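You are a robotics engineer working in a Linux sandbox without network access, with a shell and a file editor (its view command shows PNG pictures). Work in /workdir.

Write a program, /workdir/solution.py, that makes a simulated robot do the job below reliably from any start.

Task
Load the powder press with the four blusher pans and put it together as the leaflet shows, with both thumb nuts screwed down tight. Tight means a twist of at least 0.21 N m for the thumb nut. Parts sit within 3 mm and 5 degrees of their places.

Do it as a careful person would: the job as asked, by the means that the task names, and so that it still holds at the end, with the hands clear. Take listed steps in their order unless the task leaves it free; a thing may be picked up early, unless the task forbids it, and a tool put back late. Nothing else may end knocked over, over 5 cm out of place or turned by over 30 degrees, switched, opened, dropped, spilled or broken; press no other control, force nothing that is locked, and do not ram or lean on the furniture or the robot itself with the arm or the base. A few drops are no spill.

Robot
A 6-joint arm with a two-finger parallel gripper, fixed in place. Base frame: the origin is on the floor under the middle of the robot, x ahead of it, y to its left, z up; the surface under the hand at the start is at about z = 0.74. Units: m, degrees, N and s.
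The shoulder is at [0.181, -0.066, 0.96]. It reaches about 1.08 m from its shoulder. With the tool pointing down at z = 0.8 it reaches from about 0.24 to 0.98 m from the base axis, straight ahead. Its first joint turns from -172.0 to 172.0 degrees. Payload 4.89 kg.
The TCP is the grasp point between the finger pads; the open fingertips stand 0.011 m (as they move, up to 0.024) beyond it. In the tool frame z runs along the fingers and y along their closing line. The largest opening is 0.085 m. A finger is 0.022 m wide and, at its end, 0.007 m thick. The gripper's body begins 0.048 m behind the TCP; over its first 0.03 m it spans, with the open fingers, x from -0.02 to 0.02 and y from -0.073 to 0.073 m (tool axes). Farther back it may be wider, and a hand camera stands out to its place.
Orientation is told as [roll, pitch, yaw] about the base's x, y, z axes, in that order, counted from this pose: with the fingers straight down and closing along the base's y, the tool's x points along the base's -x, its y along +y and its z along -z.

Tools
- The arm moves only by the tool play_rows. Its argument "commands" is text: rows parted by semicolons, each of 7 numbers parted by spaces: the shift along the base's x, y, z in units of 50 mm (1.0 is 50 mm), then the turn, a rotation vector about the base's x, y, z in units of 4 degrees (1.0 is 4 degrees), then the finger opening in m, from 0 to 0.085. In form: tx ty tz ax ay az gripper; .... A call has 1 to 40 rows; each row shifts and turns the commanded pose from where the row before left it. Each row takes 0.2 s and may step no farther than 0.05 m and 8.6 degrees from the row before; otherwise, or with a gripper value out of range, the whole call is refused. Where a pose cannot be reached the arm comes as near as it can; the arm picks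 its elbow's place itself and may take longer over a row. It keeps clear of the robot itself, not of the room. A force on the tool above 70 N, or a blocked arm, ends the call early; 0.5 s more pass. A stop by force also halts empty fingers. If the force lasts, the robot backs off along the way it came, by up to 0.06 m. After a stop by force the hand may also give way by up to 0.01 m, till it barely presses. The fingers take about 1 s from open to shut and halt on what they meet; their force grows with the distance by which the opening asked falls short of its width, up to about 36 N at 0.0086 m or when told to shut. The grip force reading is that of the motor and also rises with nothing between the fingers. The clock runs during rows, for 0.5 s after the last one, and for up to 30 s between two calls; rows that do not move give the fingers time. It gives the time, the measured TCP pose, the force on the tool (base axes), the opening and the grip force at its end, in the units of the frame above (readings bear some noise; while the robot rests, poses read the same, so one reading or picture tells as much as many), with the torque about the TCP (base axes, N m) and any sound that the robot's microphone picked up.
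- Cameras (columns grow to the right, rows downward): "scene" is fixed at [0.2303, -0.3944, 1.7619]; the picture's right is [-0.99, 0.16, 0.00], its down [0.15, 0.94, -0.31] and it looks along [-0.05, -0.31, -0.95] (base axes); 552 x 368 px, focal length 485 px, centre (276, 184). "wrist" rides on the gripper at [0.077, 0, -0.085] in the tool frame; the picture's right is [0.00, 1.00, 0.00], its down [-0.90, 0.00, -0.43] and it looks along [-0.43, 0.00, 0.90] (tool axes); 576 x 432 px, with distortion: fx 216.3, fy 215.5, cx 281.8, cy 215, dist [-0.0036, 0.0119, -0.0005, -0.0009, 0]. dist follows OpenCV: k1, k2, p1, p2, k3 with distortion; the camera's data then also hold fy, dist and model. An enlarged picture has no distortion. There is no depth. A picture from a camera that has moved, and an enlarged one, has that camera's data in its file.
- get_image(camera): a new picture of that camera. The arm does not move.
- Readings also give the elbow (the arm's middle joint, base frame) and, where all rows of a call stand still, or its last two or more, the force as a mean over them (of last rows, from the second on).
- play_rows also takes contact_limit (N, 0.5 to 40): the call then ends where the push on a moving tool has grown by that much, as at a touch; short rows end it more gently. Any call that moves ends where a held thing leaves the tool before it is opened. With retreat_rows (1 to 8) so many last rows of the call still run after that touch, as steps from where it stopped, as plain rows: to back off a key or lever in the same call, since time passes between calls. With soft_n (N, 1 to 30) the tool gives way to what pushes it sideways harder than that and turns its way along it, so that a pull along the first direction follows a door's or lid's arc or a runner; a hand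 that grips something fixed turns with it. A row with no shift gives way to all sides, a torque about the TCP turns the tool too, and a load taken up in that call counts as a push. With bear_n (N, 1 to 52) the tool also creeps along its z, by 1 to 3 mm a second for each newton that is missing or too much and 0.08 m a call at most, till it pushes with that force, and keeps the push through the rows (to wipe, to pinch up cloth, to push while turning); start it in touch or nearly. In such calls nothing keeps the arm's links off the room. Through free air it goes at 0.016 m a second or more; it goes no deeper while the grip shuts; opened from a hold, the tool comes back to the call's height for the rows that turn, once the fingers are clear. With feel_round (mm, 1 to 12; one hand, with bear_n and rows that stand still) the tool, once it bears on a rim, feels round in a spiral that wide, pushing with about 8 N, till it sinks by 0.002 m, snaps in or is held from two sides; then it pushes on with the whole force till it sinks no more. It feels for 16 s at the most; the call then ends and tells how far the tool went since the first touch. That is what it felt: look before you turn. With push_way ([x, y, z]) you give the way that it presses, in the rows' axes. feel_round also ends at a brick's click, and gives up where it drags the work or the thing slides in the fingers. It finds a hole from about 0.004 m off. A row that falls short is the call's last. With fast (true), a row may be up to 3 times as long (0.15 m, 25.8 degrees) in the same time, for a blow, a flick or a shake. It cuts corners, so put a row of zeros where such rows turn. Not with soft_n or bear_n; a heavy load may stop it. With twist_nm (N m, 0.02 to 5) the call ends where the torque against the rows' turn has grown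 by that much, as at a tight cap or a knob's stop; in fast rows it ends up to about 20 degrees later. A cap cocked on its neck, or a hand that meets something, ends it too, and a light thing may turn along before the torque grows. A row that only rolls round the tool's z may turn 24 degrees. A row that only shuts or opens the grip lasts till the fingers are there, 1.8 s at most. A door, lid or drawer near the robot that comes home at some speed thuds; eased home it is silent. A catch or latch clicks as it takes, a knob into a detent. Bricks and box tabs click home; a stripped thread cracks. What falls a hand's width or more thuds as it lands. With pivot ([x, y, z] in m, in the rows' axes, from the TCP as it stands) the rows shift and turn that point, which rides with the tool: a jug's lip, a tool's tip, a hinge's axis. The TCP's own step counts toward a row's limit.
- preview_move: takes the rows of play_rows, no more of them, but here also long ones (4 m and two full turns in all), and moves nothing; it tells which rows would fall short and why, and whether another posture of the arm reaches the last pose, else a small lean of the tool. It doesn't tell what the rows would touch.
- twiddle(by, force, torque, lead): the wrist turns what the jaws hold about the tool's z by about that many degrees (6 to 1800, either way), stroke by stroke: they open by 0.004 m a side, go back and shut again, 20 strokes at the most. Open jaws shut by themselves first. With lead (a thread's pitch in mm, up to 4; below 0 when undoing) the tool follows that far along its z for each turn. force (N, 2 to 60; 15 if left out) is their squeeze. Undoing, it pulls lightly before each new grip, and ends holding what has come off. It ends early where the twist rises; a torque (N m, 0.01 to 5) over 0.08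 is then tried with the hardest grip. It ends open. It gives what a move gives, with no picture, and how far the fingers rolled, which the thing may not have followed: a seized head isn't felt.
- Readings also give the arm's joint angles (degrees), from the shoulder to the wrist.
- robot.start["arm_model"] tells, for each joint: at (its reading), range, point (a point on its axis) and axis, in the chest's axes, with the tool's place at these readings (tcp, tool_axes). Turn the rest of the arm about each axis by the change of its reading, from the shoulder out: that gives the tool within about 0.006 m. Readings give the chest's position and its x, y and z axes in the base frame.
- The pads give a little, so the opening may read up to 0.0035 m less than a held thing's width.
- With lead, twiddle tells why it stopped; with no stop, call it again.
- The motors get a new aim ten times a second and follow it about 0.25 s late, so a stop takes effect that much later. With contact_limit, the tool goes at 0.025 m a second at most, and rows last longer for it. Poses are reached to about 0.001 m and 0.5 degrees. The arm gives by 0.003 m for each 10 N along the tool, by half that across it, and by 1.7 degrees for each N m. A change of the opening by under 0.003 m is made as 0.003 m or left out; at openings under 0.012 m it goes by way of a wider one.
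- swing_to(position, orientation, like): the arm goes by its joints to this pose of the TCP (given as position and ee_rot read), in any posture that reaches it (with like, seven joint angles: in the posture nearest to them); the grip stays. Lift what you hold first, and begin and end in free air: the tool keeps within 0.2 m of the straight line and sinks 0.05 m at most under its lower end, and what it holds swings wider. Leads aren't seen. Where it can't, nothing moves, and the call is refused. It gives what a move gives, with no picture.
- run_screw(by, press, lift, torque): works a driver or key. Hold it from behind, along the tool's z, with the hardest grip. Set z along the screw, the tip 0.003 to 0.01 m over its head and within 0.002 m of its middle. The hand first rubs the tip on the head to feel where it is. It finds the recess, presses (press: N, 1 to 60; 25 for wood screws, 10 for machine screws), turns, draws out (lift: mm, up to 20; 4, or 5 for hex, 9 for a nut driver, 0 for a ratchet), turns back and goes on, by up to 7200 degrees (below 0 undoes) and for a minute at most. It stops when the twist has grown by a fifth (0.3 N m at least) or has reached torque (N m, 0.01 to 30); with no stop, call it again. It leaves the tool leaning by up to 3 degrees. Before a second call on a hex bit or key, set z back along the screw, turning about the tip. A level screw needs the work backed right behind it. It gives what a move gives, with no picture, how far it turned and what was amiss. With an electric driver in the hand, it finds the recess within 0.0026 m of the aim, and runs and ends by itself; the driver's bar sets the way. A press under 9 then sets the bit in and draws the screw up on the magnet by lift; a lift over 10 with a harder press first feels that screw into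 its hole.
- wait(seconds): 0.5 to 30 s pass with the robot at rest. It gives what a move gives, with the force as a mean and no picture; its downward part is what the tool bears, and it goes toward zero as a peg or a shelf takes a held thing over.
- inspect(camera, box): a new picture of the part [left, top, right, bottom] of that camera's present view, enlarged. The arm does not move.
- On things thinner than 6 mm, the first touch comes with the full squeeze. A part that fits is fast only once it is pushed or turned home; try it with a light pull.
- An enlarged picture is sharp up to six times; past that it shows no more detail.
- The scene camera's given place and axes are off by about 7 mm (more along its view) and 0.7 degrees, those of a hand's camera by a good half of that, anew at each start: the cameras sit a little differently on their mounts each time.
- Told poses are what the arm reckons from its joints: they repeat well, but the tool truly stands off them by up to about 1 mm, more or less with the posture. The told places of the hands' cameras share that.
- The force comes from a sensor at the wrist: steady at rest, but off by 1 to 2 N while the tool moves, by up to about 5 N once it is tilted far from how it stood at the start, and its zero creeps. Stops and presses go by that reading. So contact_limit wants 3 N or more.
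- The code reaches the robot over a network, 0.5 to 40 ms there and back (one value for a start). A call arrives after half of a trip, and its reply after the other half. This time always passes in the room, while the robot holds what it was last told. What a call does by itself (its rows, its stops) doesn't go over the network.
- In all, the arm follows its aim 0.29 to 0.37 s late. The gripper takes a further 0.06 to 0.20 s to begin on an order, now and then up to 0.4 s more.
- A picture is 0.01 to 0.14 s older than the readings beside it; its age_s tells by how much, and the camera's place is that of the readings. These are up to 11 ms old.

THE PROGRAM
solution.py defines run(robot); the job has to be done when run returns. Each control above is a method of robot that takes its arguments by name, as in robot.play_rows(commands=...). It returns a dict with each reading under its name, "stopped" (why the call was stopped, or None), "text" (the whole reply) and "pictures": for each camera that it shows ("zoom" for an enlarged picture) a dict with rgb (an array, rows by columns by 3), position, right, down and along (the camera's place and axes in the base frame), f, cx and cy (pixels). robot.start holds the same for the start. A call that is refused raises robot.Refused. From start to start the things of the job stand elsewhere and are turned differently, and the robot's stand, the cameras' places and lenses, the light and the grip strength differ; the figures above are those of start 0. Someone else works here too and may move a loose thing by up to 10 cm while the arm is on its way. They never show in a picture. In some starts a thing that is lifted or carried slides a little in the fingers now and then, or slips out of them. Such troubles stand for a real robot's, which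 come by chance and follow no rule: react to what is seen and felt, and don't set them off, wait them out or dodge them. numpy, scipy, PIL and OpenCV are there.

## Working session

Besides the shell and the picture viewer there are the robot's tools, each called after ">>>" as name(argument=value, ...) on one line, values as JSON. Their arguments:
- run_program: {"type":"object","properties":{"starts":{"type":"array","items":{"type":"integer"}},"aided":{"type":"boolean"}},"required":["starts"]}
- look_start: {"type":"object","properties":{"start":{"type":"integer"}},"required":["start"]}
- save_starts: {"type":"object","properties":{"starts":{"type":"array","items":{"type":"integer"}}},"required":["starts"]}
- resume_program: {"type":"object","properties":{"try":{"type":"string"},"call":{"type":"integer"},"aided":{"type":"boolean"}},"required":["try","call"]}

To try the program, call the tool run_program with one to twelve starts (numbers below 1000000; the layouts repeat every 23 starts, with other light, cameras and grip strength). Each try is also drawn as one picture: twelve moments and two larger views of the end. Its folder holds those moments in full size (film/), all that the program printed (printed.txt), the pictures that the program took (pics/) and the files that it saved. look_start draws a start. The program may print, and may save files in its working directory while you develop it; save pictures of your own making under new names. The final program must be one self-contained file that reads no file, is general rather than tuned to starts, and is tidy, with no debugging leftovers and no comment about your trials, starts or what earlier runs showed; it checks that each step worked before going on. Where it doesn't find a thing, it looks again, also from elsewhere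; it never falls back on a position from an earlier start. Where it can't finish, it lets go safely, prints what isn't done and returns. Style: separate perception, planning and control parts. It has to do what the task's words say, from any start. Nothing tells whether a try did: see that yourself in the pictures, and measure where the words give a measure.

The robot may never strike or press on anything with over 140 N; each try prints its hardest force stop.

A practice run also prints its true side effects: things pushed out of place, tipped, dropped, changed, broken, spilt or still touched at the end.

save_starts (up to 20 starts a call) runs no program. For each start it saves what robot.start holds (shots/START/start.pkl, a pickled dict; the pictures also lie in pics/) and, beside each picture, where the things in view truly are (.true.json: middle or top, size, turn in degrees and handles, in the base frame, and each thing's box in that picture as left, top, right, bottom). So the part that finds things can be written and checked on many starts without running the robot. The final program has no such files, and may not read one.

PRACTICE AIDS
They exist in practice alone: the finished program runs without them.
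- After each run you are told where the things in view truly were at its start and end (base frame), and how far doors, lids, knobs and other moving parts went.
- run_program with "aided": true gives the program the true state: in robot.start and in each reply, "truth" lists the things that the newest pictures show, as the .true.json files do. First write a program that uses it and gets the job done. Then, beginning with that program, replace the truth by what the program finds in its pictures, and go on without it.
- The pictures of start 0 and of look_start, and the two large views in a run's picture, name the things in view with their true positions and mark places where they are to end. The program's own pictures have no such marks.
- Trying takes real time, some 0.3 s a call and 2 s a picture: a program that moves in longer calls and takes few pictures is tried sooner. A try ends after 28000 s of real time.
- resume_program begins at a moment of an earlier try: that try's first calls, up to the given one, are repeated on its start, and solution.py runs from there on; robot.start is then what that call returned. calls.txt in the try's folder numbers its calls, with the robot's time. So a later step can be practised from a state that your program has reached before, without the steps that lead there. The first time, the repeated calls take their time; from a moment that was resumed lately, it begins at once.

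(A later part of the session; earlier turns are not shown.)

```bash
cd /workdir; cat src/a_model.py src/d_arm.py
```

```text
"""Load the powder press with four blusher pans and screw it together.

Sections: geometry, the kit's parts, perception, planning, control and the job.
Lengths are in millimetres and angles in degrees; metres appear only at the robot's interface.
"""
import itertools
from dataclasses import dataclass, replace

import cv2
import numpy as np
from scipy.optimize import least_squares
from scipy.spatial.transform import Rotation

# ======================================================================== geometry

EYE = np.eye(3)
UP = EYE[2]


def unit(v):
    return v / np.maximum(np.linalg.norm(v, axis=-1, keepdims=True), 1e-9)


def wrap(angle):
    return (angle + 180.0) % 360.0 - 180.0


def rotation(vector):
    return Rotation.from_rotvec(vector, degrees=True).as_matrix()


def rotation_vector(matrix):
    return Rotation.from_matrix(matrix).as_rotvec(degrees=True)


def heading(v):
    return np.degrees(np.arctan2(v[1], v[0]))


def angle_between(a, b):
    return np.degrees(np.arccos(np.clip(unit(a) @ unit(b), -1.0, 1.0)))


def apart(a, b):
    """Distance between two points seen from above."""
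    return np.hypot(a[0] - b[0], a[1] - b[1])


def grid(*axes):
    return np.stack(np.meshgrid(*axes, indexing='ij'), -1).reshape(-1, len(axes))


class Pose:
    """A rigid placement: origin p and axes R (as columns)."""

    def __init__(self, p=(0, 0, 0), R=EYE):
        self.p, self.R = np.array(p, float), np.array(R, float)
        self.x, self.y, self.z = self.R.T

    def __matmul__(self, other):
        return Pose(self.apply(other.p), self.R @ other.R)

    def apply(self, points):
        return np.asarray(points) @ self.R.T + self.p

    def local(self, points):
        return (points - self.p) @ self.R

    def inverse(self):
        return Pose(-self.p @ self.R, self.R.T)

    def shifted(self, shift):
        return Pose(self.p + shift, self.R)

    def turned(self, vector):
        return Pose(self.p, rotation(vector) @ self.R)

    def at_height(self, z):
        return Pose((*self.p[:2], z), self.R)


def flat(p, yaw=0.0):
    return Pose(p, rotation(UP * yaw))


FLIP = Pose(R=rotation((180, 0, 0)))
ON_ITS_SIDE = Pose(R=rotation((0, 90, 0)))


@dataclass
class Solid:
    """A box, or a cylinder along its own z, given by its centre pose and half sizes."""
    pose: Pose
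    half: np.ndarray
    round: bool = False

    def placed(self, pose):
        return Solid(pose @ self.pose, self.half, self.round)

    def distance(self, points):
        """Signed distance of points from the surface."""
        q = self.pose.local(points)
        if self.round:
            out = np.stack([np.hypot(q[..., 0], q[..., 1]), abs(q[..., 2])], -1) - self.half[1:]
        else:
            out = abs(q) - self.half
        return np.linalg.norm(np.maximum(out, 0), axis=-1) + np.minimum(out.max(-1), 0)

    def hides(self, points, eye):
        """Which points lie behind this solid as seen from eye; a chamfer's depth is let pass."""
        start = self.pose.local(points)
        way = unit(self.pose.local(eye) - start) + 1e-9
        half = self.half - 0.05
        ends = np.stack([(-half - start) / way, (half - start) / way])
        enter, leave = ends.min(0).max(-1), ends.max(0).min(-1)
        if self.round:
            a, b = (way[:, :2] ** 2).sum(1), (way * start)[:, :2].sum(1)
            root = np.sqrt(np.maximum(b * b - a * ((start[:, :2] ** 2).sum(1) - half[0] ** 2), 0))
            enter, leave = np.maximum(enter, (-b - root) / a), np.minimum(leave, (-b + root) / a)
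        return (leave > enter) & (leave > 1.5) & (enter < np.linalg.norm(eye - points, axis=1))

    def surface(self, step):
        """Points spread over the surface."""
        x, y, z = (np.linspace(-h, h, int(2 * h / step) + 2) for h in self.half)
        points = grid(x, y, z)
        points = points[(abs(points) > self.half - 1e-6).any(1)]
        if self.round:
            points[:, :2] = unit(points[:, :2]) * abs(points[:, :2]).max(1, keepdims=True)
        return self.pose.apply(points)


def box(xs, ys, zs):
    spans = np.array([xs, ys, zs], float)
    return Solid(Pose(spans.mean(1)), abs(spans[:, 1] - spans[:, 0]) / 2)


def block(length, width, height):
    return Solid(Pose(), np.array([length, width, height]) / 2)


def drum(diameter, bottom, top, x=0.0):
    return Solid(Pose((x, 0, (bottom + top) / 2)), np.array([diameter, diameter, top - bottom]) / 2, True)


def ring(diameter, z, x=0.0):
    """Points and tangents (side by side in rows of six) of a level circle."""
    a = np.linspace(0, 2 * np.pi, 4 * int(3 + diameter / 5), endpoint=False)
    cos, sin = np.cos(a), np.sin(a)
    return np.stack([x + cos * diameter / 2, sin * diameter / 2, 0 * a + z, -sin, cos, 0 * a], 1)


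def line(start, end, step):
    start, end = np.array(start, float), np.array(end, float)
    count = max(3, int(np.linalg.norm(end - start) / step))
    points = start + np.outer((np.arange(count) + 0.5) / count, end - start)
    return np.hstack([points, np.tile(unit(end - start), (count, 1))])


def outline(length, width, z, step=6.0):
    corners = [(sx * length / 2, sy * width / 2, z) for sx, sy in ((1, 1), (-1, 1), (-1, -1), (1, -1))]
    return np.vstack([line(a, b, step) for a, b in zip(corners, corners[1:] + corners[:1])])


# ======================================================================== the kit's parts

@dataclass(eq=False)
class Kind:
    """The shape of a part, about the centre of its body; the first solid is the one to grip."""
    name: str
    height: float
    solids: list
    marks: list                 # rims that show in a picture
    colour: str
    depth: float = 0.0          # how far below the top the fingertips reach in a grip
    squeeze: float = 6.0        # by how much the opening asked falls short of its width
    stand: float = 0.0          # height of the holder on which it is laid out
    either_way: bool = False    # whether its two ends are alike

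    def __post_init__(self):
        self.marks = np.vstack(self.marks)
        self.round = self.solids[0].round
        self.length, self.width = 2 * self.solids[0].half[:2]

    def edges(self, eye):
        """Points and tangents of its rims and of its round sides' outlines as seen from eye."""
        edges = [self.marks]
        for solid in self.solids:
            (x, y, _), radius = eye - solid.pose.p, solid.half[0]
            if solid.round and solid.half[2] > 3 and np.hypot(x, y) > 2 * radius:
                for side in (-1, 1):
                    swing = np.arctan2(y, x) + side * np.arccos(radius / np.hypot(x, y))
                    middle = solid.pose.p + radius * np.array([np.cos(swing), np.sin(swing), 0])
                    edges.append(line(middle - UP * solid.half[2], middle + UP * solid.half[2], 3.0))
        return np.vstack(edges)

    def plus(self, kind, centre):
        """This shape with another one fitted to it."""
        return replace(self, solids=self.solids + [solid.placed(Pose(centre)) for solid in kind.solids],
                       marks=[self.marks, kind.marks + (*centre, 0, 0, 0)])


POCKETS = (-54.0, -18.0, 18.0, 54.0)
STUDS = (-88.0, 88.0)
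STUD_STEP, STUD_TIP = 48.0, 73.0    # over the middle of the base
THREAD_PITCH = 1.25


def plate(name, width, height, pocket, colour, depth):
    holes = [(x, 10.6) for x in STUDS] + [(x, pocket) for x in POCKETS if pocket]
    marks = [outline(200, width, height / 2), outline(200, width, -height / 2)]
    marks += [ring(d + 2 * c, height / 2 - 0.9 + c, x) for x, d in holes for c in (0, 0.9)]
    return Kind(name, height, [block(200, width, height)], marks, colour, depth, 8, stand=10, either_way=True)


BOARD = Kind('board', 9, [block(700, 270, 9)], [outline(700, 270, 4.5, 12)], 'wood')
LEAFLET = Kind('leaflet', 4, [block(428, 316, 5)], [outline(420, 308, 2, 12)], 'white')
BASE = Kind('press base', 16,
            [block(216, 72, 16)] + [drum(10, 8, STUD_STEP, x) for x in STUDS]
            + [drum(8, STUD_STEP, STUD_TIP, x) for x in STUDS],
            [outline(214, 70, 8), outline(216, 72, -7)]
            + [ring(d, z, x) for x in STUDS for d, z in ((6.1, STUD_TIP), (8, STUD_TIP - 1))],
            'steel', depth=12, squeeze=20)
NEST = plate('nest plate', 52, 4, 27.1, 'black', depth=5)
GUIDE = plate('guide plate', 52, 12, 25.7, 'teal', depth=9)
BAR = plate('pressure bar', 26, 12, None, 'red', depth=9)
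PAN = Kind('blusher pan', 4.5, [drum(26.2, -2.25, 2.25)],
           [ring(26.1, 2.25), ring(24.8, 2.1), ring(26.1, -2.25)], 'red', depth=4.6, squeeze=5, stand=12)
PUNCH = Kind('punch', 30, [drum(24.6, -15, 15)],
             [ring(d, s * z) for s in (-1, 1) for d, z in ((22.7, 15), (24.6, 14), (24.6, 0.9))], 'white',
             depth=13, either_way=True)
SLEEVE = Kind('stop sleeve', 20, [drum(18, -10, 10)],
              [ring(d, s * 10) for s in (-1, 1) for d in (17.5, 12.2)], 'brass', depth=12, either_way=True)
WASHER = Kind('thick washer', 4, [drum(22, -2, 2)],
              [ring(21.4, 2), ring(10.5, 2), ring(9, 1.3), ring(22, -1.6)], 'steel',
              depth=4.8, stand=12, either_way=True)
NUT = Kind('thumb nut', 18, [drum(32, -3, 9), drum(16, -9, -3)],
           [ring(30.4, 9), ring(32, 8.2), ring(8.6, 9), ring(32, -2.2), ring(15, -9), ring(8.6, -9)],
           'black', depth=10)
SMALL_KINDS = (PAN, PUNCH, SLEEVE, WASHER, NUT)

# The leaflet's steps: each part, and where its centre ends in the frame of the base.
STEPS = ([(NEST, (0, 0, 10))] + [(PAN, (x, 0, 10.25)) for x in POCKETS] + [(GUIDE, (0, 0, 18))]
         + [(PUNCH, (x, 0, 27.3)) for x in POCKETS] + [(SLEEVE, (x, 0, 34)) for x in STUDS]
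         + [(BAR, (0, 0, 50))] + [(WASHER, (x, 0, 58)) for x in STUDS] + [(NUT, (x, 0, 69)) for x in STUDS])


@dataclass(eq=False)
class Part:
    kind: Kind
    pose: Pose
    score: float = 0.0      # how well its edges matched the pictures

    def solids(self):
        return [solid.placed(self.pose) for solid in self.kind.solids]

    def outline(self):
        return self.pose.apply(self.kind.marks[:, :3])

    @property
    def lying(self):
        return abs(self.pose.z[2]) < 0.7

    @property
    def upright(self):
        return self.pose.z[2] > 0.7 or (self.kind.either_way and not self.lying)


# ======================================================================== the bench

PAN_STANDS = [(x, 5.0) for x in (144.0, 196.0, 248.0, 300.0)]
WASHER_STANDS = [(-208.0, 80.0), (208.0, 80.0)]
RACKS = {NEST: (225.0, -70.0), GUIDE: (-225.0, -70.0), BAR: (0.0, -105.0)}
WORK_PLACE = (0.0, 30.0)
LEAFLET_PLACE = Pose((0, -218, 130), rotation((-62, 0, 0)))


class Scene:
    """What is known of the bench. The board's x runs along it, its y away from the leaflet."""

    def __init__(self, board):
        self.board, self.parts = board, []
        self.leaflet = block(560, 316, 5).placed(board @ LEAFLET_PLACE)

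    @property
    def table(self):
        return self.board.p[2] - BOARD.height / 2

    def spot(self, x, y, height=0.0):
        """A point given along and across the board and by its height over the board's top."""
        return self.board.apply((x, y, BOARD.height / 2 + height))

    def margin(self, points):
        """How far inside the board's edge points lie."""
        return (BOARD.solids[0].half - abs(self.board.local(points)))[..., :2].min(-1)

    def ground(self, point):
        return self.table + BOARD.height * (self.margin(point) > 0)

    def levels(self, kind, point):
        """The heights on which a part of this kind may rest near a point."""
        margin, local = self.margin(point), self.board.local(point)
        stands = {PAN: PAN_STANDS, WASHER: WASHER_STANDS}.get(kind, [RACKS[kind]] if kind in RACKS else [])
        return ([self.table] * int(margin < 20) + [self.table + BOARD.height] * int(margin > -20)
                + [self.table + BOARD.height + kind.stand] * any(apart(local, s) < 25 for s in stands))

    def furniture(self):
        """Table, board, wall and the leaflet that leans on it."""
        top = BOARD.height / 2
        solids = [box((-1500, 1500), (-1500, 1500), (-top - 200, -top)), BOARD.solids[0],
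                  box((-1500, 1500), (-500, -255), (-top, 900))]
        return [solid.placed(self.board) for solid in solids] + [self.leaflet]

    def holders(self):
        """The pedestals and risers on which pans, washers and plates are laid out."""
        solids = [drum(20, 0, 12).placed(Pose((x, y, 0))) for x, y in PAN_STANDS]
        solids += [solid.placed(Pose((x, y, 0))) for x, y in WASHER_STANDS
                   for solid in (drum(18, 0, 12), drum(7, 12, 16))]
        solids += [box((x + dx - 6, x + dx + 6), (y - kind.width / 2 - 3, y + kind.width / 2 + 3), (0, 10))
                   for kind, (x, y) in RACKS.items() for dx in (-65, 65)]
        return [solid.placed(Pose(self.spot(0, 0), self.board.R)) for solid in solids]

    def solids(self, without=()):
        return [solid for part in self.parts if part not in without for solid in part.solids()]

    def obstacles(self, without=()):
        return self.furniture() + self.holders() + self.solids(without)

    def loose(self, kind):
        return [part for part in self.parts if part.kind is kind]


# ======================================================================== the hand

TOOL_DOWN = np.diag([-1.0, 1.0, -1.0])
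CAMERA_MOUNT = Pose((77, 0, -85), rotation((0, -25.45, 0)) @ rotation((0, 0, 90)))
FINGER_HALF = 11.0


def finger_reach(opening):
    """How far the fingertips stand beyond the TCP."""
    return np.interp(opening, (0, 18, 26, 34, 52, 72, 85), (24.0, 24.3, 24.0, 23.2, 20.8, 15.5, 10.8))


def hand_solids(opening):
    """Boxes round the fingers, the gripper, the wrist and the camera, in the tool frame."""
    tip, gap = finger_reach(opening), opening / 2
    fingers = [((-FINGER_HALF, FINGER_HALF), 8, (tip - 18, tip)),
               ((-14, 14), 17, (tip - 40, tip - 18)),
               ((-20, 20), min(42, 75 - gap), (-78, tip - 40))]
    return ([box(xs, (s * gap, s * (gap + thick)), zs) for xs, thick, zs in fingers for s in (-1, 1)]
            + [box((-20, 20), (-45, 45), (-78, -48)), box((-42, 42), (-48, 48), (-190, -78)),
               box((-60, 60), (-60, 60), (-300, -190)), box((45, 108), (-25, 25), (-125, -66))])


# ======================================================================== control

class Trouble(Exception):
    """A step went wrong."""


class Dropped(Trouble):
    """The part is no longer between the fingers."""


class Missing(Trouble):
    """A part is not where it was seen."""


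class NotFound(Trouble):
    """A part is nowhere to be seen."""


class Arm:
    """Moves the arm and takes pictures. `aim` tracks the pose that the rows have commanded so far."""

    def __init__(self, robot):
        self.robot, self.mount = robot, CAMERA_MOUNT
        self.read(robot.start)
        self.aim, self.opening = self.pose, min(self.width, 85.0)

    def read(self, reply):
        turned = Rotation.from_euler('xyz', reply['ee_rot'], degrees=True).as_matrix()
        self.pose = Pose(1000 * np.array(reply['position']), turned @ TOOL_DOWN)
        self.width = 1000 * reply['width']
        self.force = np.array(reply['contact_force'], float)
        self.stopped = reply.get('stopped')
        return reply

    def rows(self, poses):
        return [' '.join('%.5f' % v for v in (*(b.p - a.p) / 50, *rotation_vector(b.R @ a.R.T) / 4,
                                              self.opening / 1000))
                for a, b in zip([self.aim, *poses], poses)]

    def reaches(self, path):
        """Whether the arm can follow the path without meeting its limits or itself."""
        rows = self.rows(along([self.aim, *path], 120, 30))
        try:
            return 'every row is in reach' in self.robot.preview_move(commands=';'.join(rows))['text']
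        except self.robot.Refused:
            return False

    def play(self, poses, **guards):
        """Run through the poses; returns whether the arm got to the last."""
        for first in range(0, len(poses), 40):
            part = poses[first:first + 40]
            reply = self.read(self.robot.play_rows(commands=';'.join(self.rows(part)), **guards))
            if self.stopped or 'out of reach' in reply['text']:
                self.aim = self.pose
                if 'left the tool' in reply['text']:
                    raise Dropped('the part slipped out')
                return False
            self.aim = part[-1]
        return True

    def move(self, goal, step=45.0, rest=0):
        """A straight move through free air."""
        if not self.play(between(self.aim, goal, step, 8.0) + [goal] * rest):
            raise Trouble('the arm was stopped: %s' % (self.stopped or 'out of reach'))
        error = self.pose.p - goal.p
        self.aim = goal.shifted(0.3 * error).turned(0.3 * rotation_vector(self.pose.R @ goal.R.T))

    def follow(self, path, rest=0):
        for stop in path:
            self.move(stop, rest=rest * (stop is path[-1]))

    def creep(self, goal, force, step=4.0):
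        """A slow move that ends at a touch; returns whether it touched."""
        return not self.play(between(self.aim, goal, step, 1.0), contact_limit=force)

    def fingers(self, opening):
        self.opening = float(np.clip(opening, 0, 85))
        self.play([self.aim] * 2)

    def twist(self, degrees, torque):
        """Screw what lies between the fingers; returns whether the torque was reached."""
        reply = self.read(self.robot.twiddle(by=degrees, force=15, torque=torque,
                                             lead=THREAD_PITCH * np.sign(degrees)))
        self.aim, self.opening = self.pose, self.width
        return 'rose to the torque' in reply['text']

    def picture(self, window):
        """An enlarged picture of a window of the hand camera's view."""
        picture = self.robot.inspect(camera='wrist', box=[int(edge) for edge in window])['pictures']['zoom']
        tool = Pose(self.pose.p, camera_axes(picture) @ CAMERA_MOUNT.R.T)
        view = View(picture, tool @ self.mount, [solid.placed(tool) for solid in hand_solids(self.width)[:8]])
        view.tool = tool
        return view

    def picture_of(self, points, margin):
        """A picture that is just wide enough for the points and a margin round them."""
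        q = (self.pose @ self.mount).local(points)
        depth = np.maximum(q[:, 2:], 30.0)
        uv, spare = WRIST_CENTRE + WRIST_FOCAL * q[:, :2] / depth, WRIST_FOCAL * margin / depth
        low, high = np.clip((uv - spare).min(0), 0, WRIST_SIZE), np.clip((uv + spare).max(0), 0, WRIST_SIZE)
        half = np.maximum((high - low) / 2, 60)
        middle = np.clip((low + high) / 2, half, WRIST_SIZE - half)
        return self.picture((*(middle - half), *(middle + half)))

    def overview(self, window=None):
        """A picture from the fixed camera."""
        if window is None:
            picture = self.robot.get_image(camera='scene')['pictures']['scene']
        else:
            picture = self.robot.inspect(camera='scene', box=[int(edge) for edge in window])['pictures']['zoom']
        return View(picture, Pose(1000 * np.array(picture['position']), camera_axes(picture)))
```

```bash
cd /workdir; cat src/e_job.py; cat devkit.py drv2.py build.sh
```

```text
# ======================================================================== the job

BOARD_TOP_GUESS = 749.0
TIGHT = 0.3     # N m, with a margin over the 0.21 that is asked for
SURVEYS = (((-130, 20), (130, 20)), ((-250, 130), (200, 130)), ((-330, -40), (330, -10), (0, 220)))
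CALIBRATION_TURNS = ((-90, 0, 0, 250), (-90, -15, 0, 190), (-50, 0, 18, 180), (0, 0, 0, 170), (0, 0, -18, 180),
                     (0, 22, 0, 200), (60, 0, 0, 180), (-130, 0, -18, 180), (-180, 0, 0, 170), (-180, 15, 15, 200))


def note(*words):
    pass


class Job:
    def __init__(self, robot):
        self.arm = Arm(robot)
        self.scene = None
        self.press = None       # the base with what has been fitted to it
        self.held = None        # the part in the fingers, with its pose in the tool frame
        self.to_do = list(STEPS)

    # ------------------------------------------------------------ getting about

    def route(self, goal, then=()):
        """A clear way to the goal that the arm can follow, and go on from to further poses."""
        body = hand_points(self.arm.opening, self.held.solids() if self.held else ())
        if Posture(goal).easy and clearance(goal.apply(body), self.scene.obstacles()) > 3:
            for path in routes(self.scene, self.arm.aim, goal, body):
                if self.arm.reaches([*path, *then]):
                    return path
        return None

    def go(self, goals):
        """Go to the first of the goals that can be reached; returns whether there was one."""
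        for goal in goals:
            path = self.route(goal)
            if path:
                self.arm.follow(path, rest=1)
                return True
        return False

    def rise(self, height):
        """Straight up, or as far as the arm reaches."""
        for part in (1.0, 0.6, 0.3):
            goal = self.arm.aim.shifted(UP * height * part)
            if Posture(goal).slack > 2 and self.arm.reaches([goal]):
                return self.arm.move(goal, step=15)

    def let_go(self, opening, back):
        """Open the fingers and draw them out along their length."""
        self.held = None
        self.arm.fingers(opening)
        self.arm.move(self.arm.aim.shifted(-back * self.arm.aim.z), step=15, rest=1)

    # ------------------------------------------------------------ looking round

    def find_bench(self):
        """Find the board from the fixed camera, moving the arm out of its way if need be."""
        start = self.arm.aim
        for swing in (0, 30, -30):
            aside = flat((0, 0, 0), swing) @ start
            if swing and self.arm.reaches([aside]):
                self.arm.move(aside)
            board = find_board(self.arm.overview(), BOARD_TOP_GUESS)
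            note('board', board.pose.p, board.score)
            if board.score > SURE:
                self.scene = Scene(board.pose)
                return
        raise Trouble('the board was not found')

    def survey_pictures(self, places):
        """Whole and enlarged pictures of the bench from high over the given places."""
        self.arm.fingers(85)
        wide, close = [], []
        for x, y in places:
            if self.go(stance(self.scene.spot(x * share, y, height), heading(self.scene.board.x) - 90)
                       for share in (1, 0.7, 0.4, 0) for height in (330, 260)):
                wide.append(self.arm.picture((0, 0, *WRIST_SIZE)))
                close += [self.arm.picture((u, v, u + 208, v + 156)) for u in (0, 184, 368) for v in (0, 130)]
        if not wide:
            raise Trouble('no place to look from was in reach')
        return wide, close

    def get_bearings(self):
        """Find the board and the long parts, calibrate the hand camera, then find the small parts."""
        self.find_bench()
        wide, close = self.survey_pictures(SURVEYS[0])
        heights = [Part(BOARD, self.scene.board.shifted(UP * dz)) for dz in range(-24, 25, 8)]
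        scene = self.scene = Scene(locate(heights, wide, 40, freedom(5, 8, 0, 1), tries=4).pose)
        scene.leaflet = find_leaflet(scene, wide).solids()[0]
        self.note_long_parts(wide, close)
        plate = self.calibrate_camera()
        for view in wide + close:
            view.camera = view.tool @ self.arm.mount
        foot = plate.pose.p[2] - plate.kind.height / 2
        step = min((foot - level for level in scene.levels(plate.kind, plate.pose.p)), key=abs)
        scene.board = locate([Part(BOARD, scene.board.shifted(UP * step))], wide + close, 10, freedom(5, 0, 0, 1)).pose
        scene.leaflet = find_leaflet(scene, wide).solids()[0]
        note('board', scene.board.p, heading(scene.board.x), 'leaflet', scene.board.local(scene.leaflet.pose.p))
        self.note_long_parts(wide, close)
        self.note_small_parts(wide, close)

    def calibrate_camera(self):
        """Look at a plate from all round to learn how the hand camera sits; returns that plate."""
        for attempt, kind in enumerate((GUIDE, NEST, GUIDE, BAR)):
            if attempt:
                self.note_long_parts(*self.survey_pictures(SURVEYS[0]))
            for plate in self.scene.loose(kind):
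                views = []
                for yaw, tilt, roll, distance in CALIBRATION_TURNS:
                    axes = stance((0, 0, 0), heading(self.scene.board.x) + yaw, tilt, roll).R
                    if self.go(viewpoints(plate.pose.p, axes, distance)):
                        views.append(self.arm.picture_of(plate.outline(), 14))
                found = calibrate(views, plate)
                if found:
                    self.arm.mount, plate.pose = found
                    note('mount', self.arm.mount.p - CAMERA_MOUNT.p, 'plate', plate.pose.p)
                    return plate
        raise Trouble('the hand camera could not be calibrated')

    def needed(self, kind):
        return sum(step[0] is kind for step in self.to_do)

    def note_long_parts(self, wide, close):
        kinds = [self.press.kind if self.press else BASE] + [kind for kind in RACKS if self.needed(kind)]
        found = [find_long_part(self.scene, kind, wide, close) for kind in kinds]
        if self.press and found[0] and apart(found[0].pose.p, self.press.pose.p) > 4:
            self.press.pose = found[0].pose if found[0].pose.x @ self.press.pose.x > 0 else found[0].pose.turned(UP * 180)
        self.press = self.press or found[0]
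        self.scene.parts = [part for part in (self.press, *found[1:]) if part]

    def note_small_parts(self, wide, close):
        found = find_small_parts(self.scene, [kind for kind in SMALL_KINDS if self.needed(kind)], wide, close)
        for kind in SMALL_KINDS:
            self.scene.parts += [part for part in found if part.kind is kind][:self.needed(kind)]
        note('survey', [(p.kind.name[-5:], self.scene.board.local(p.pose.p).round().tolist(), round(float(p.score), 2)) for p in self.scene.parts])

    def search(self, is_found):
        """Look the bench over again, from one place after another, until the test is met."""
        wide, close = [], []
        for places in SURVEYS:
            more = self.survey_pictures(places)
            wide, close = wide + more[0], close + more[1]
            self.note_long_parts(wide, close)
            self.note_small_parts(wide, close)
            if is_found():
                return True
        return False

    def look_at(self, part, axes, margin=22.0):
        """A close picture of a part, with the tool turned about as `axes` say; none if out of reach."""
        yaw = stance_angles(Pose(R=axes))[0]
        turns = [axes] + [stance((0, 0, 0), yaw + swing, tilt).R for tilt in (0, 25, 50) for swing in (0, 90, -90, 180)]
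        distance = 165 if part.kind.round else 200
        if self.go(goal for R in turns for goal in viewpoints(part.pose.p, R, distance)):
            return [self.arm.picture_of(part.outline(), margin)]
        return []

    def refind(self, part, views, reach):
        """Update a loose part from close pictures; one that isn't there is struck from the scene."""
        screens = self.scene.solids(without=[part])
        if part.kind.round:
            found = identify(self.scene, [part.kind], part.pose.p, views, reach, screens)
        else:
            found = locate([Part(part.kind, part.pose.turned(UP * yaw)) for yaw in (0, -3, 3)], views, reach,
                           freedom(3, 2, 1.5, 2), screens)
            found = found if looks_right(found, views, screens) else None
        note('refind', part.kind.name, found and (found.pose.p, found.pose.z, round(float(found.score), 2)))
        if found is None:
            raise Missing('the %s is not where it was seen' % part.kind.name)
        part.pose = levelled(found) if part is not self.press else found.pose

    # ------------------------------------------------------------ taking and setting down

    def choose_grip(self, part, centre):
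        """The best grip that the arm can reach and that lets the part go to its seat."""
        press_yaw = heading(self.press.pose.x) + (180 if centre and centre[0] < 0 else 0)
        refused = []
        for grip in grips(self.scene, part, press_yaw if part is not self.press else heading(self.scene.board.x)):
            posture, held = Posture(grip.tool), Part(part.kind, grip.tool.inverse() @ part.pose)
            if any(posture.like(other) for other in refused):
                continue
            if centre and grip.rest is None and not any(
                    releases(self.scene, held, seatings(self.press, held, centre), grip.width + 8)):
                continue
            if self.route(grip.hover, [grip.tool.shifted(shift) for shift in ((6, 0, 0), (-6, 0, 0), (0, 0, 25))]):
                return grip
            refused.append(posture)
        raise Trouble('the arm finds no way to take the %s' % part.kind.name)

    def take(self, part, centre=None):
        """Look at a part closely, grip it and lift it; returns the grip."""
        grip = self.choose_grip(part, centre)
        self.arm.fingers(85)
        views = self.look_at(part, grip.tool.R)
        if views:
            self.refind(part, views, 20)
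        for _ in range(3):
            grip, planned = self.choose_grip(part, centre), part.pose
            if not self.go([grip.hover]):
                continue
            views = views[:1] + [self.arm.picture_of(part.outline(), 14)]
            self.refind(part, views, 8)
            if apart(part.pose.p, planned.p) < 4 and axis_change(part.pose, planned) < 5:
                break
        else:
            raise Trouble('the %s would not hold still' % part.kind.name)
        tool = follow_part(grip.tool, planned, part)
        note('grip', part.kind.name, tool.p, stance_angles(tool), 'rest', grip.rest is not None)
        self.arm.fingers(grip.opening)
        self.reach_in(tool, part)
        self.arm.fingers(grip.width - part.kind.squeeze)
        note('closed', self.arm.pose.p - tool.p, self.arm.width)
        if abs(self.arm.width - grip.width + 1) > 3:
            self.let_go(grip.opening, 50)
            raise Missing('the fingers missed the %s' % part.kind.name)
        seat = self.arm.pose.inverse() @ part.pose
        self.held = Part(part.kind, seat.shifted((0, -seat.p[1], 0)))
        self.scene.parts.remove(part)
        self.rise(25)
        self.check_hand()
        return grip

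    def reach_in(self, tool, part):
        """Bring the open fingers round a part, feeling for anything in the way."""
        self.arm.move(tool.shifted(-(part.kind.depth + 16) * tool.z), step=20)
        for _ in range(4):
            if self.arm.creep(tool, 5):
                note('blocked', self.arm.pose.p - tool.p, self.arm.force)
                if np.linalg.norm(self.arm.pose.p - tool.p) < 2.5:
                    return
                self.let_go(self.arm.opening, 50)
                raise Missing('something is in the way of the fingers at the %s' % part.kind.name)
            miss = self.arm.pose.p - tool.p
            if part.kind.height > 6 or -0.7 < miss[2] < 0.3:
                return
            self.arm.aim = self.arm.aim.shifted(0.3 * miss)
            self.arm.move(tool.shifted(-2.5 * tool.z))
        self.arm.creep(tool, 5)

    def check_hand(self):
        """See how the held part sits in the fingers."""
        view = self.arm.picture_of(self.arm.pose.apply(self.held.outline()), 10)
        found = find_in_hand(self.held, view)
        note('in hand', found and (found.pose.p - self.held.pose.p, rotation_vector(found.pose.R @ self.held.pose.R.T), round(float(found.score), 2)), self.arm.width)
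        if found is None or self.arm.width < self.arm.opening + 1:
            raise Dropped('the %s slipped out' % self.held.kind.name)
        self.held = found

    def carry(self, places, above):
        """Bring the held part `above` the first of the places that the arm can serve; returns that place."""
        for place in places:
            for tool in releases(self.scene, self.held, [place], self.arm.width + 8):
                path = self.route(tool.shifted(UP * above), [tool, tool.shifted(-30 * tool.z)])
                if path:
                    self.arm.follow(path, rest=1)
                    return place
        raise Trouble('the arm finds no way to put the %s down' % self.held.kind.name)

    def set_down(self, rest, near=(40, 90), yaws=range(0, 360, 30)):
        """Put the held part on a free place of the bench; returns it as a part of the scene."""
        kind = self.held.kind
        now = heading((self.arm.pose @ self.held.pose).R @ rest.T[:, 0]) - heading(self.scene.board.x)
        place = self.carry(free_places(self.scene, kind, rest, near, sorted(yaws, key=lambda yaw: abs(wrap(yaw - now)))), 15)
        self.check_hand()
        tool = place @ self.held.pose.inverse()
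        self.arm.move(tool.shifted(UP * 10))
        touched = self.arm.creep(tool.shifted(-UP * 4), 5, step=2)
        note('set down', kind.name, tool.p, stance_angles(tool), touched, self.arm.pose.p - tool.p)
        part = Part(kind, (self.arm.pose @ self.held.pose).at_height(place.p[2]))
        self.let_go(min(self.arm.width + 16, 85), 50)
        self.scene.parts.append(part)
        return part

    def steady_base(self):
        """Move the base to a free level place if a stud stands beyond the board's edge."""
        for _ in range(4):
            if not self.press and not self.search(lambda: self.press):
                raise Trouble('the press base was not found')
            try:
                self.refind(self.press, self.look_at(self.press, stance((0, 0, 0), heading(self.scene.board.x) - 90).R), 20)
                margins = self.scene.margin(self.press.pose.apply(grid(STUDS, (-15, 15), [0])))
                if angle_between(self.press.pose.z, UP) < 2 and (margins.min() > 0 or margins.max() < -20):
                    self.press.pose = levelled(self.press)
                    return
                self.take(self.press)
                self.press = self.set_down(EYE, WORK_PLACE, (0, 180, 15, -15, 165, 195))
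            except Trouble as trouble:
                self.recover(trouble)
                self.press = None
        raise Trouble('the press base could not be set level')

    # ------------------------------------------------------------ fitting

    def find_press(self, views, reach=12):
        screens = self.scene.solids(without=[self.press])
        found = locate([Part(self.press.kind, self.press.pose.turned(UP * yaw)) for yaw in (0, -2, 2)], views, reach,
                       freedom(2, 0.7, 0.1, 1), screens)
        note('press', found.pose.p - self.press.pose.p, round(heading(found.pose.x) - heading(self.press.pose.x), 2), round(float(found.score), 2))
        if found.score < SURE:
            raise Missing('the press is not where it was seen')
        self.press.pose = levelled(found)

    def press_picture(self, centre, kind):
        """A picture of the press round a seat, with the held part counted as a screen."""
        around = self.press.pose.apply(grid(np.clip((centre[0] - kind.length, centre[0] + kind.length), -108, 108),
                                            (-36, 36), (8, centre[2] + 10)))
        view = self.arm.picture_of(around, 10)
        view.screens += [solid.placed(view.tool) for solid in (self.held.solids() if self.held else ())]
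        return view

    def insert(self, centre):
        """Lower the held part to its seat."""
        kind = self.held.kind
        above = (STUD_TIP if kind not in (PAN, PUNCH) else centre[2] + (2 if kind is PAN else -3)) + kind.height / 2 - centre[2] + 14
        places = seatings(self.press, self.held, centre)
        if not kind.round:
            places.sort(key=lambda place: -(place @ self.held.pose.inverse()).x @ self.arm.pose.x)
        seat = self.press.pose.inverse() @ self.carry(places, above)
        self.check_hand()
        if kind.round or kind is BAR:
            self.find_press([self.press_picture(centre, kind)], 6)
        for attempt, (dx, dy) in enumerate(((0, 0), (0, 0), (1, 0), (-1, 0), (0, 1), (0, -1))):
            tool = self.press.pose @ seat.shifted((dx, dy, 0)) @ self.held.pose.inverse()
            fingers = tool.apply(hand_points(self.arm.width))[:, 2].min()
            early = max(0.0, self.press.pose.p[2] + centre[2] + (1.75 if kind is PAN else -kind.height / 2) - fingers)
            early += 7.3 if kind is NUT else 0
            self.arm.move(tool.shifted(UP * (above - 9)))
            touched = self.arm.creep(tool.shifted(UP * (early - 2.5)), 4 if kind in (PAN, NUT) else 7, step=4)
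            miss = self.arm.pose.p - tool.p
            note('insert', kind.name, 'touched', touched, 'miss', miss, 'early', round(early, 1), self.arm.force)
            if miss[2] < early + 1.5 and (kind is not PAN or np.hypot(*miss[:2]) < 0.6 or attempt > 2):
                return
            self.arm.move(self.arm.aim.at_height(tool.p[2] + above), step=10, rest=1)
            self.check_hand()
        raise Trouble('the %s would not go in' % kind.name)

    def inspect_seat(self, kind, centre):
        """Look whether a part sits in its seat, and update the press's place."""
        expected = Part(kind, self.press.pose @ Pose(centre))
        views = [self.press_picture(centre, kind)]
        if self.go(viewpoints(expected.pose.p, self.arm.pose.R, 150 if kind.round else 210)):
            views.append(self.press_picture(centre, kind))
        screens = [] if kind in (PAN, PUNCH) else self.press.solids()
        whole = Part(self.press.kind.plus(kind, centre), self.press.pose)
        whole = locate([whole], views, 6, freedom(2, 0.7, 0.1, 1))
        seat = whole.pose @ Pose(centre)
        screens = [solid.placed(whole.pose) for solid in self.press.kind.solids]
        found = locate([Part(kind, seat.shifted(UP * dz)) for dz in (0, 2, 4)], views, 3, freedom(1.5, 2, 4, 1), screens, tries=3)
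        miss, tilt = found.pose.p - seat.p, angle_between(found.pose.z, seat.z)
        note('seat', kind.name, miss, round(tilt, 1), round(float(found.score), 2), 'press', whole.pose.p - self.press.pose.p, round(float(whole.score), 2))
        self.press.pose = levelled(whole)
        return looks_right(found, views, screens) and np.linalg.norm(miss) < 2 and tilt < 4

    def screw_down(self, centre):
        """Run the nut on this stud down and tighten it."""
        seat = self.press.pose.apply(centre)
        lift = NUT.height / 2 - NUT.depth + finger_reach(NUT.width)
        for _ in range(6):
            tight = self.arm.twist(900, TIGHT)
            gap = self.arm.pose.p[2] - lift - seat[2]
            note('twist', tight, round(gap, 1), self.arm.pose.p[:2] - seat[:2], stance_angles(self.arm.pose))
            if tight:
                return
            self.arm.move(stance((*seat[:2], self.arm.pose.p[2]), stance_angles(self.arm.pose)[0]))
        raise Trouble('the thumb nut would not tighten')

    def fetch(self, kind, centre):
        """Get a part of this kind into the fingers, held so that it can go to its seat."""
        if not self.scene.loose(kind) and not self.search(lambda: self.scene.loose(kind)):
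            raise NotFound('no %s was found' % kind.name)
        part = min(self.scene.loose(kind), key=lambda part: apart(part.pose.p, self.press.pose.p))
        for _ in range(5):
            grip = self.take(part, centre)
            if grip.rest is None:
                return
            part = self.set_down(grip.rest)
        raise Trouble('the %s could not be stood up' % kind.name)

    def fit(self, kind, centre):
        for _ in range(5):
            try:
                self.fetch(kind, centre)
                self.insert(centre)
                if kind is NUT:
                    self.screw_down(centre)
                self.let_go(max(self.arm.opening, self.arm.width + 9), 45 if kind.round else 70)
                if not self.inspect_seat(kind, centre):
                    note('NOT SEATED')
                self.press.kind = self.press.kind.plus(kind, centre)
                return
            except NotFound:
                raise
            except Trouble as trouble:
                self.recover(trouble)
                self.search(lambda: self.scene.loose(kind))
        raise Trouble('the %s could not be fitted' % kind.name)

    def recover(self, trouble):
        note('TROUBLE', trouble)
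        if self.held and not isinstance(trouble, Dropped):
            self.set_down(EYE if self.held.pose.z[2] < 0 else FLIP.R)
        self.held = None
        self.rise(40)

    def do(self):
        self.get_bearings()
        self.steady_base()
        while self.to_do:
            self.fit(*self.to_do[0])
            self.to_do.pop(0)
        self.rise(80)


# ---------------------------------------------------------------- development only
import pickle, time
np.set_printoptions(precision=2, suppress=True, linewidth=170)
KINDS = {k.name: k for k in (BASE, NEST, GUIDE, BAR, PAN, PUNCH, SLEEVE, WASHER, NUT)}
SHOTS = []
TAG = ['']
class Spy:
    def __init__(s, r): s.r = r; s.start = r.start; s.Refused = r.Refused; s.last = r.start; s.truth = r.start.get('truth', []); s.n = 0; s.npre = 0
    def __getattr__(s, name):
        def call(**kw):
            o = getattr(s.r, name)(**kw); s.n += 1; s.npre += name == 'preview_move'
            if 'position' in o: s.last = o
            if o.get('truth'): s.truth = o['truth']
            for cam, pic in (o.get('pictures') or {}).items():
                SHOTS.append(dict(c=pic, cam=kw.get('camera'), tag=TAG[0], p=np.array(s.last['position']), e=s.last['ee_rot'], w=s.last['width'], truth=o.get('truth'), n=s.n))
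            return o
        return call
def true_part(t):
    k = KINDS[t['name']]; p = np.array(t['centre']) * 1000
    if k is BASE: p[2] = t['foot_top_z'][1] * 1000 - 73
    R = rotation(UP * t['yaw'])
    if t['tilt'] > 45: R = R @ rotation((90, 0, 0))
    return Part(k, Pose(p, R))
def true_scene(truth):
    T = {t['name']: np.array(t['centre']) * 1000 for t in truth}
    ex = unit((T['nest plate'] - T['guide plate']) * (1, 1, 0)); f = flat((T['nest plate'] + T['guide plate']) / 2, heading(ex))
    sc = Scene(f.shifted(f.y * 70).at_height(744.5)); sc.parts = [true_part(t) for t in truth if t['name'] in KINDS]
    return sc
_log = open('log.txt', 'w', buffering=1) if __name__ != '__main__' else None
_print = print
def print(*a, **k): _print(*a, **k, file=_log)

def run(robot):
    import traceback
    t0 = time.time(); r = Spy(robot); j = Job(r)
    def n(*w): print('%4.0f/%4d' % (r.last['t'], r.n), *w); TAG[0] = str(w[0])
    globals()['note'] = n
    globals().get('tweak', lambda j: None)(j)
    try:
        j.do(); _print('done')
    except Exception as e:
        print(traceback.format_exc()); _print('FAILED', repr(e), len(j.to_do), 'left')
    finally:
        pickle.dump(dict(mount=(j.arm.mount.p, j.arm.mount.R)), open('state.pkl', 'wb'))
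        pickle.dump(SHOTS, open('shots.pkl', 'wb')); print('wall', time.time() - t0, r.last['t'])
#!/bin/bash
# build.sh [driver.py]: concatenates the sources (and a development driver) into solution.py
cd /workdir; cat src/[a-e]_*.py "$@" > solution.py; python3 -m py_compile solution.py
```

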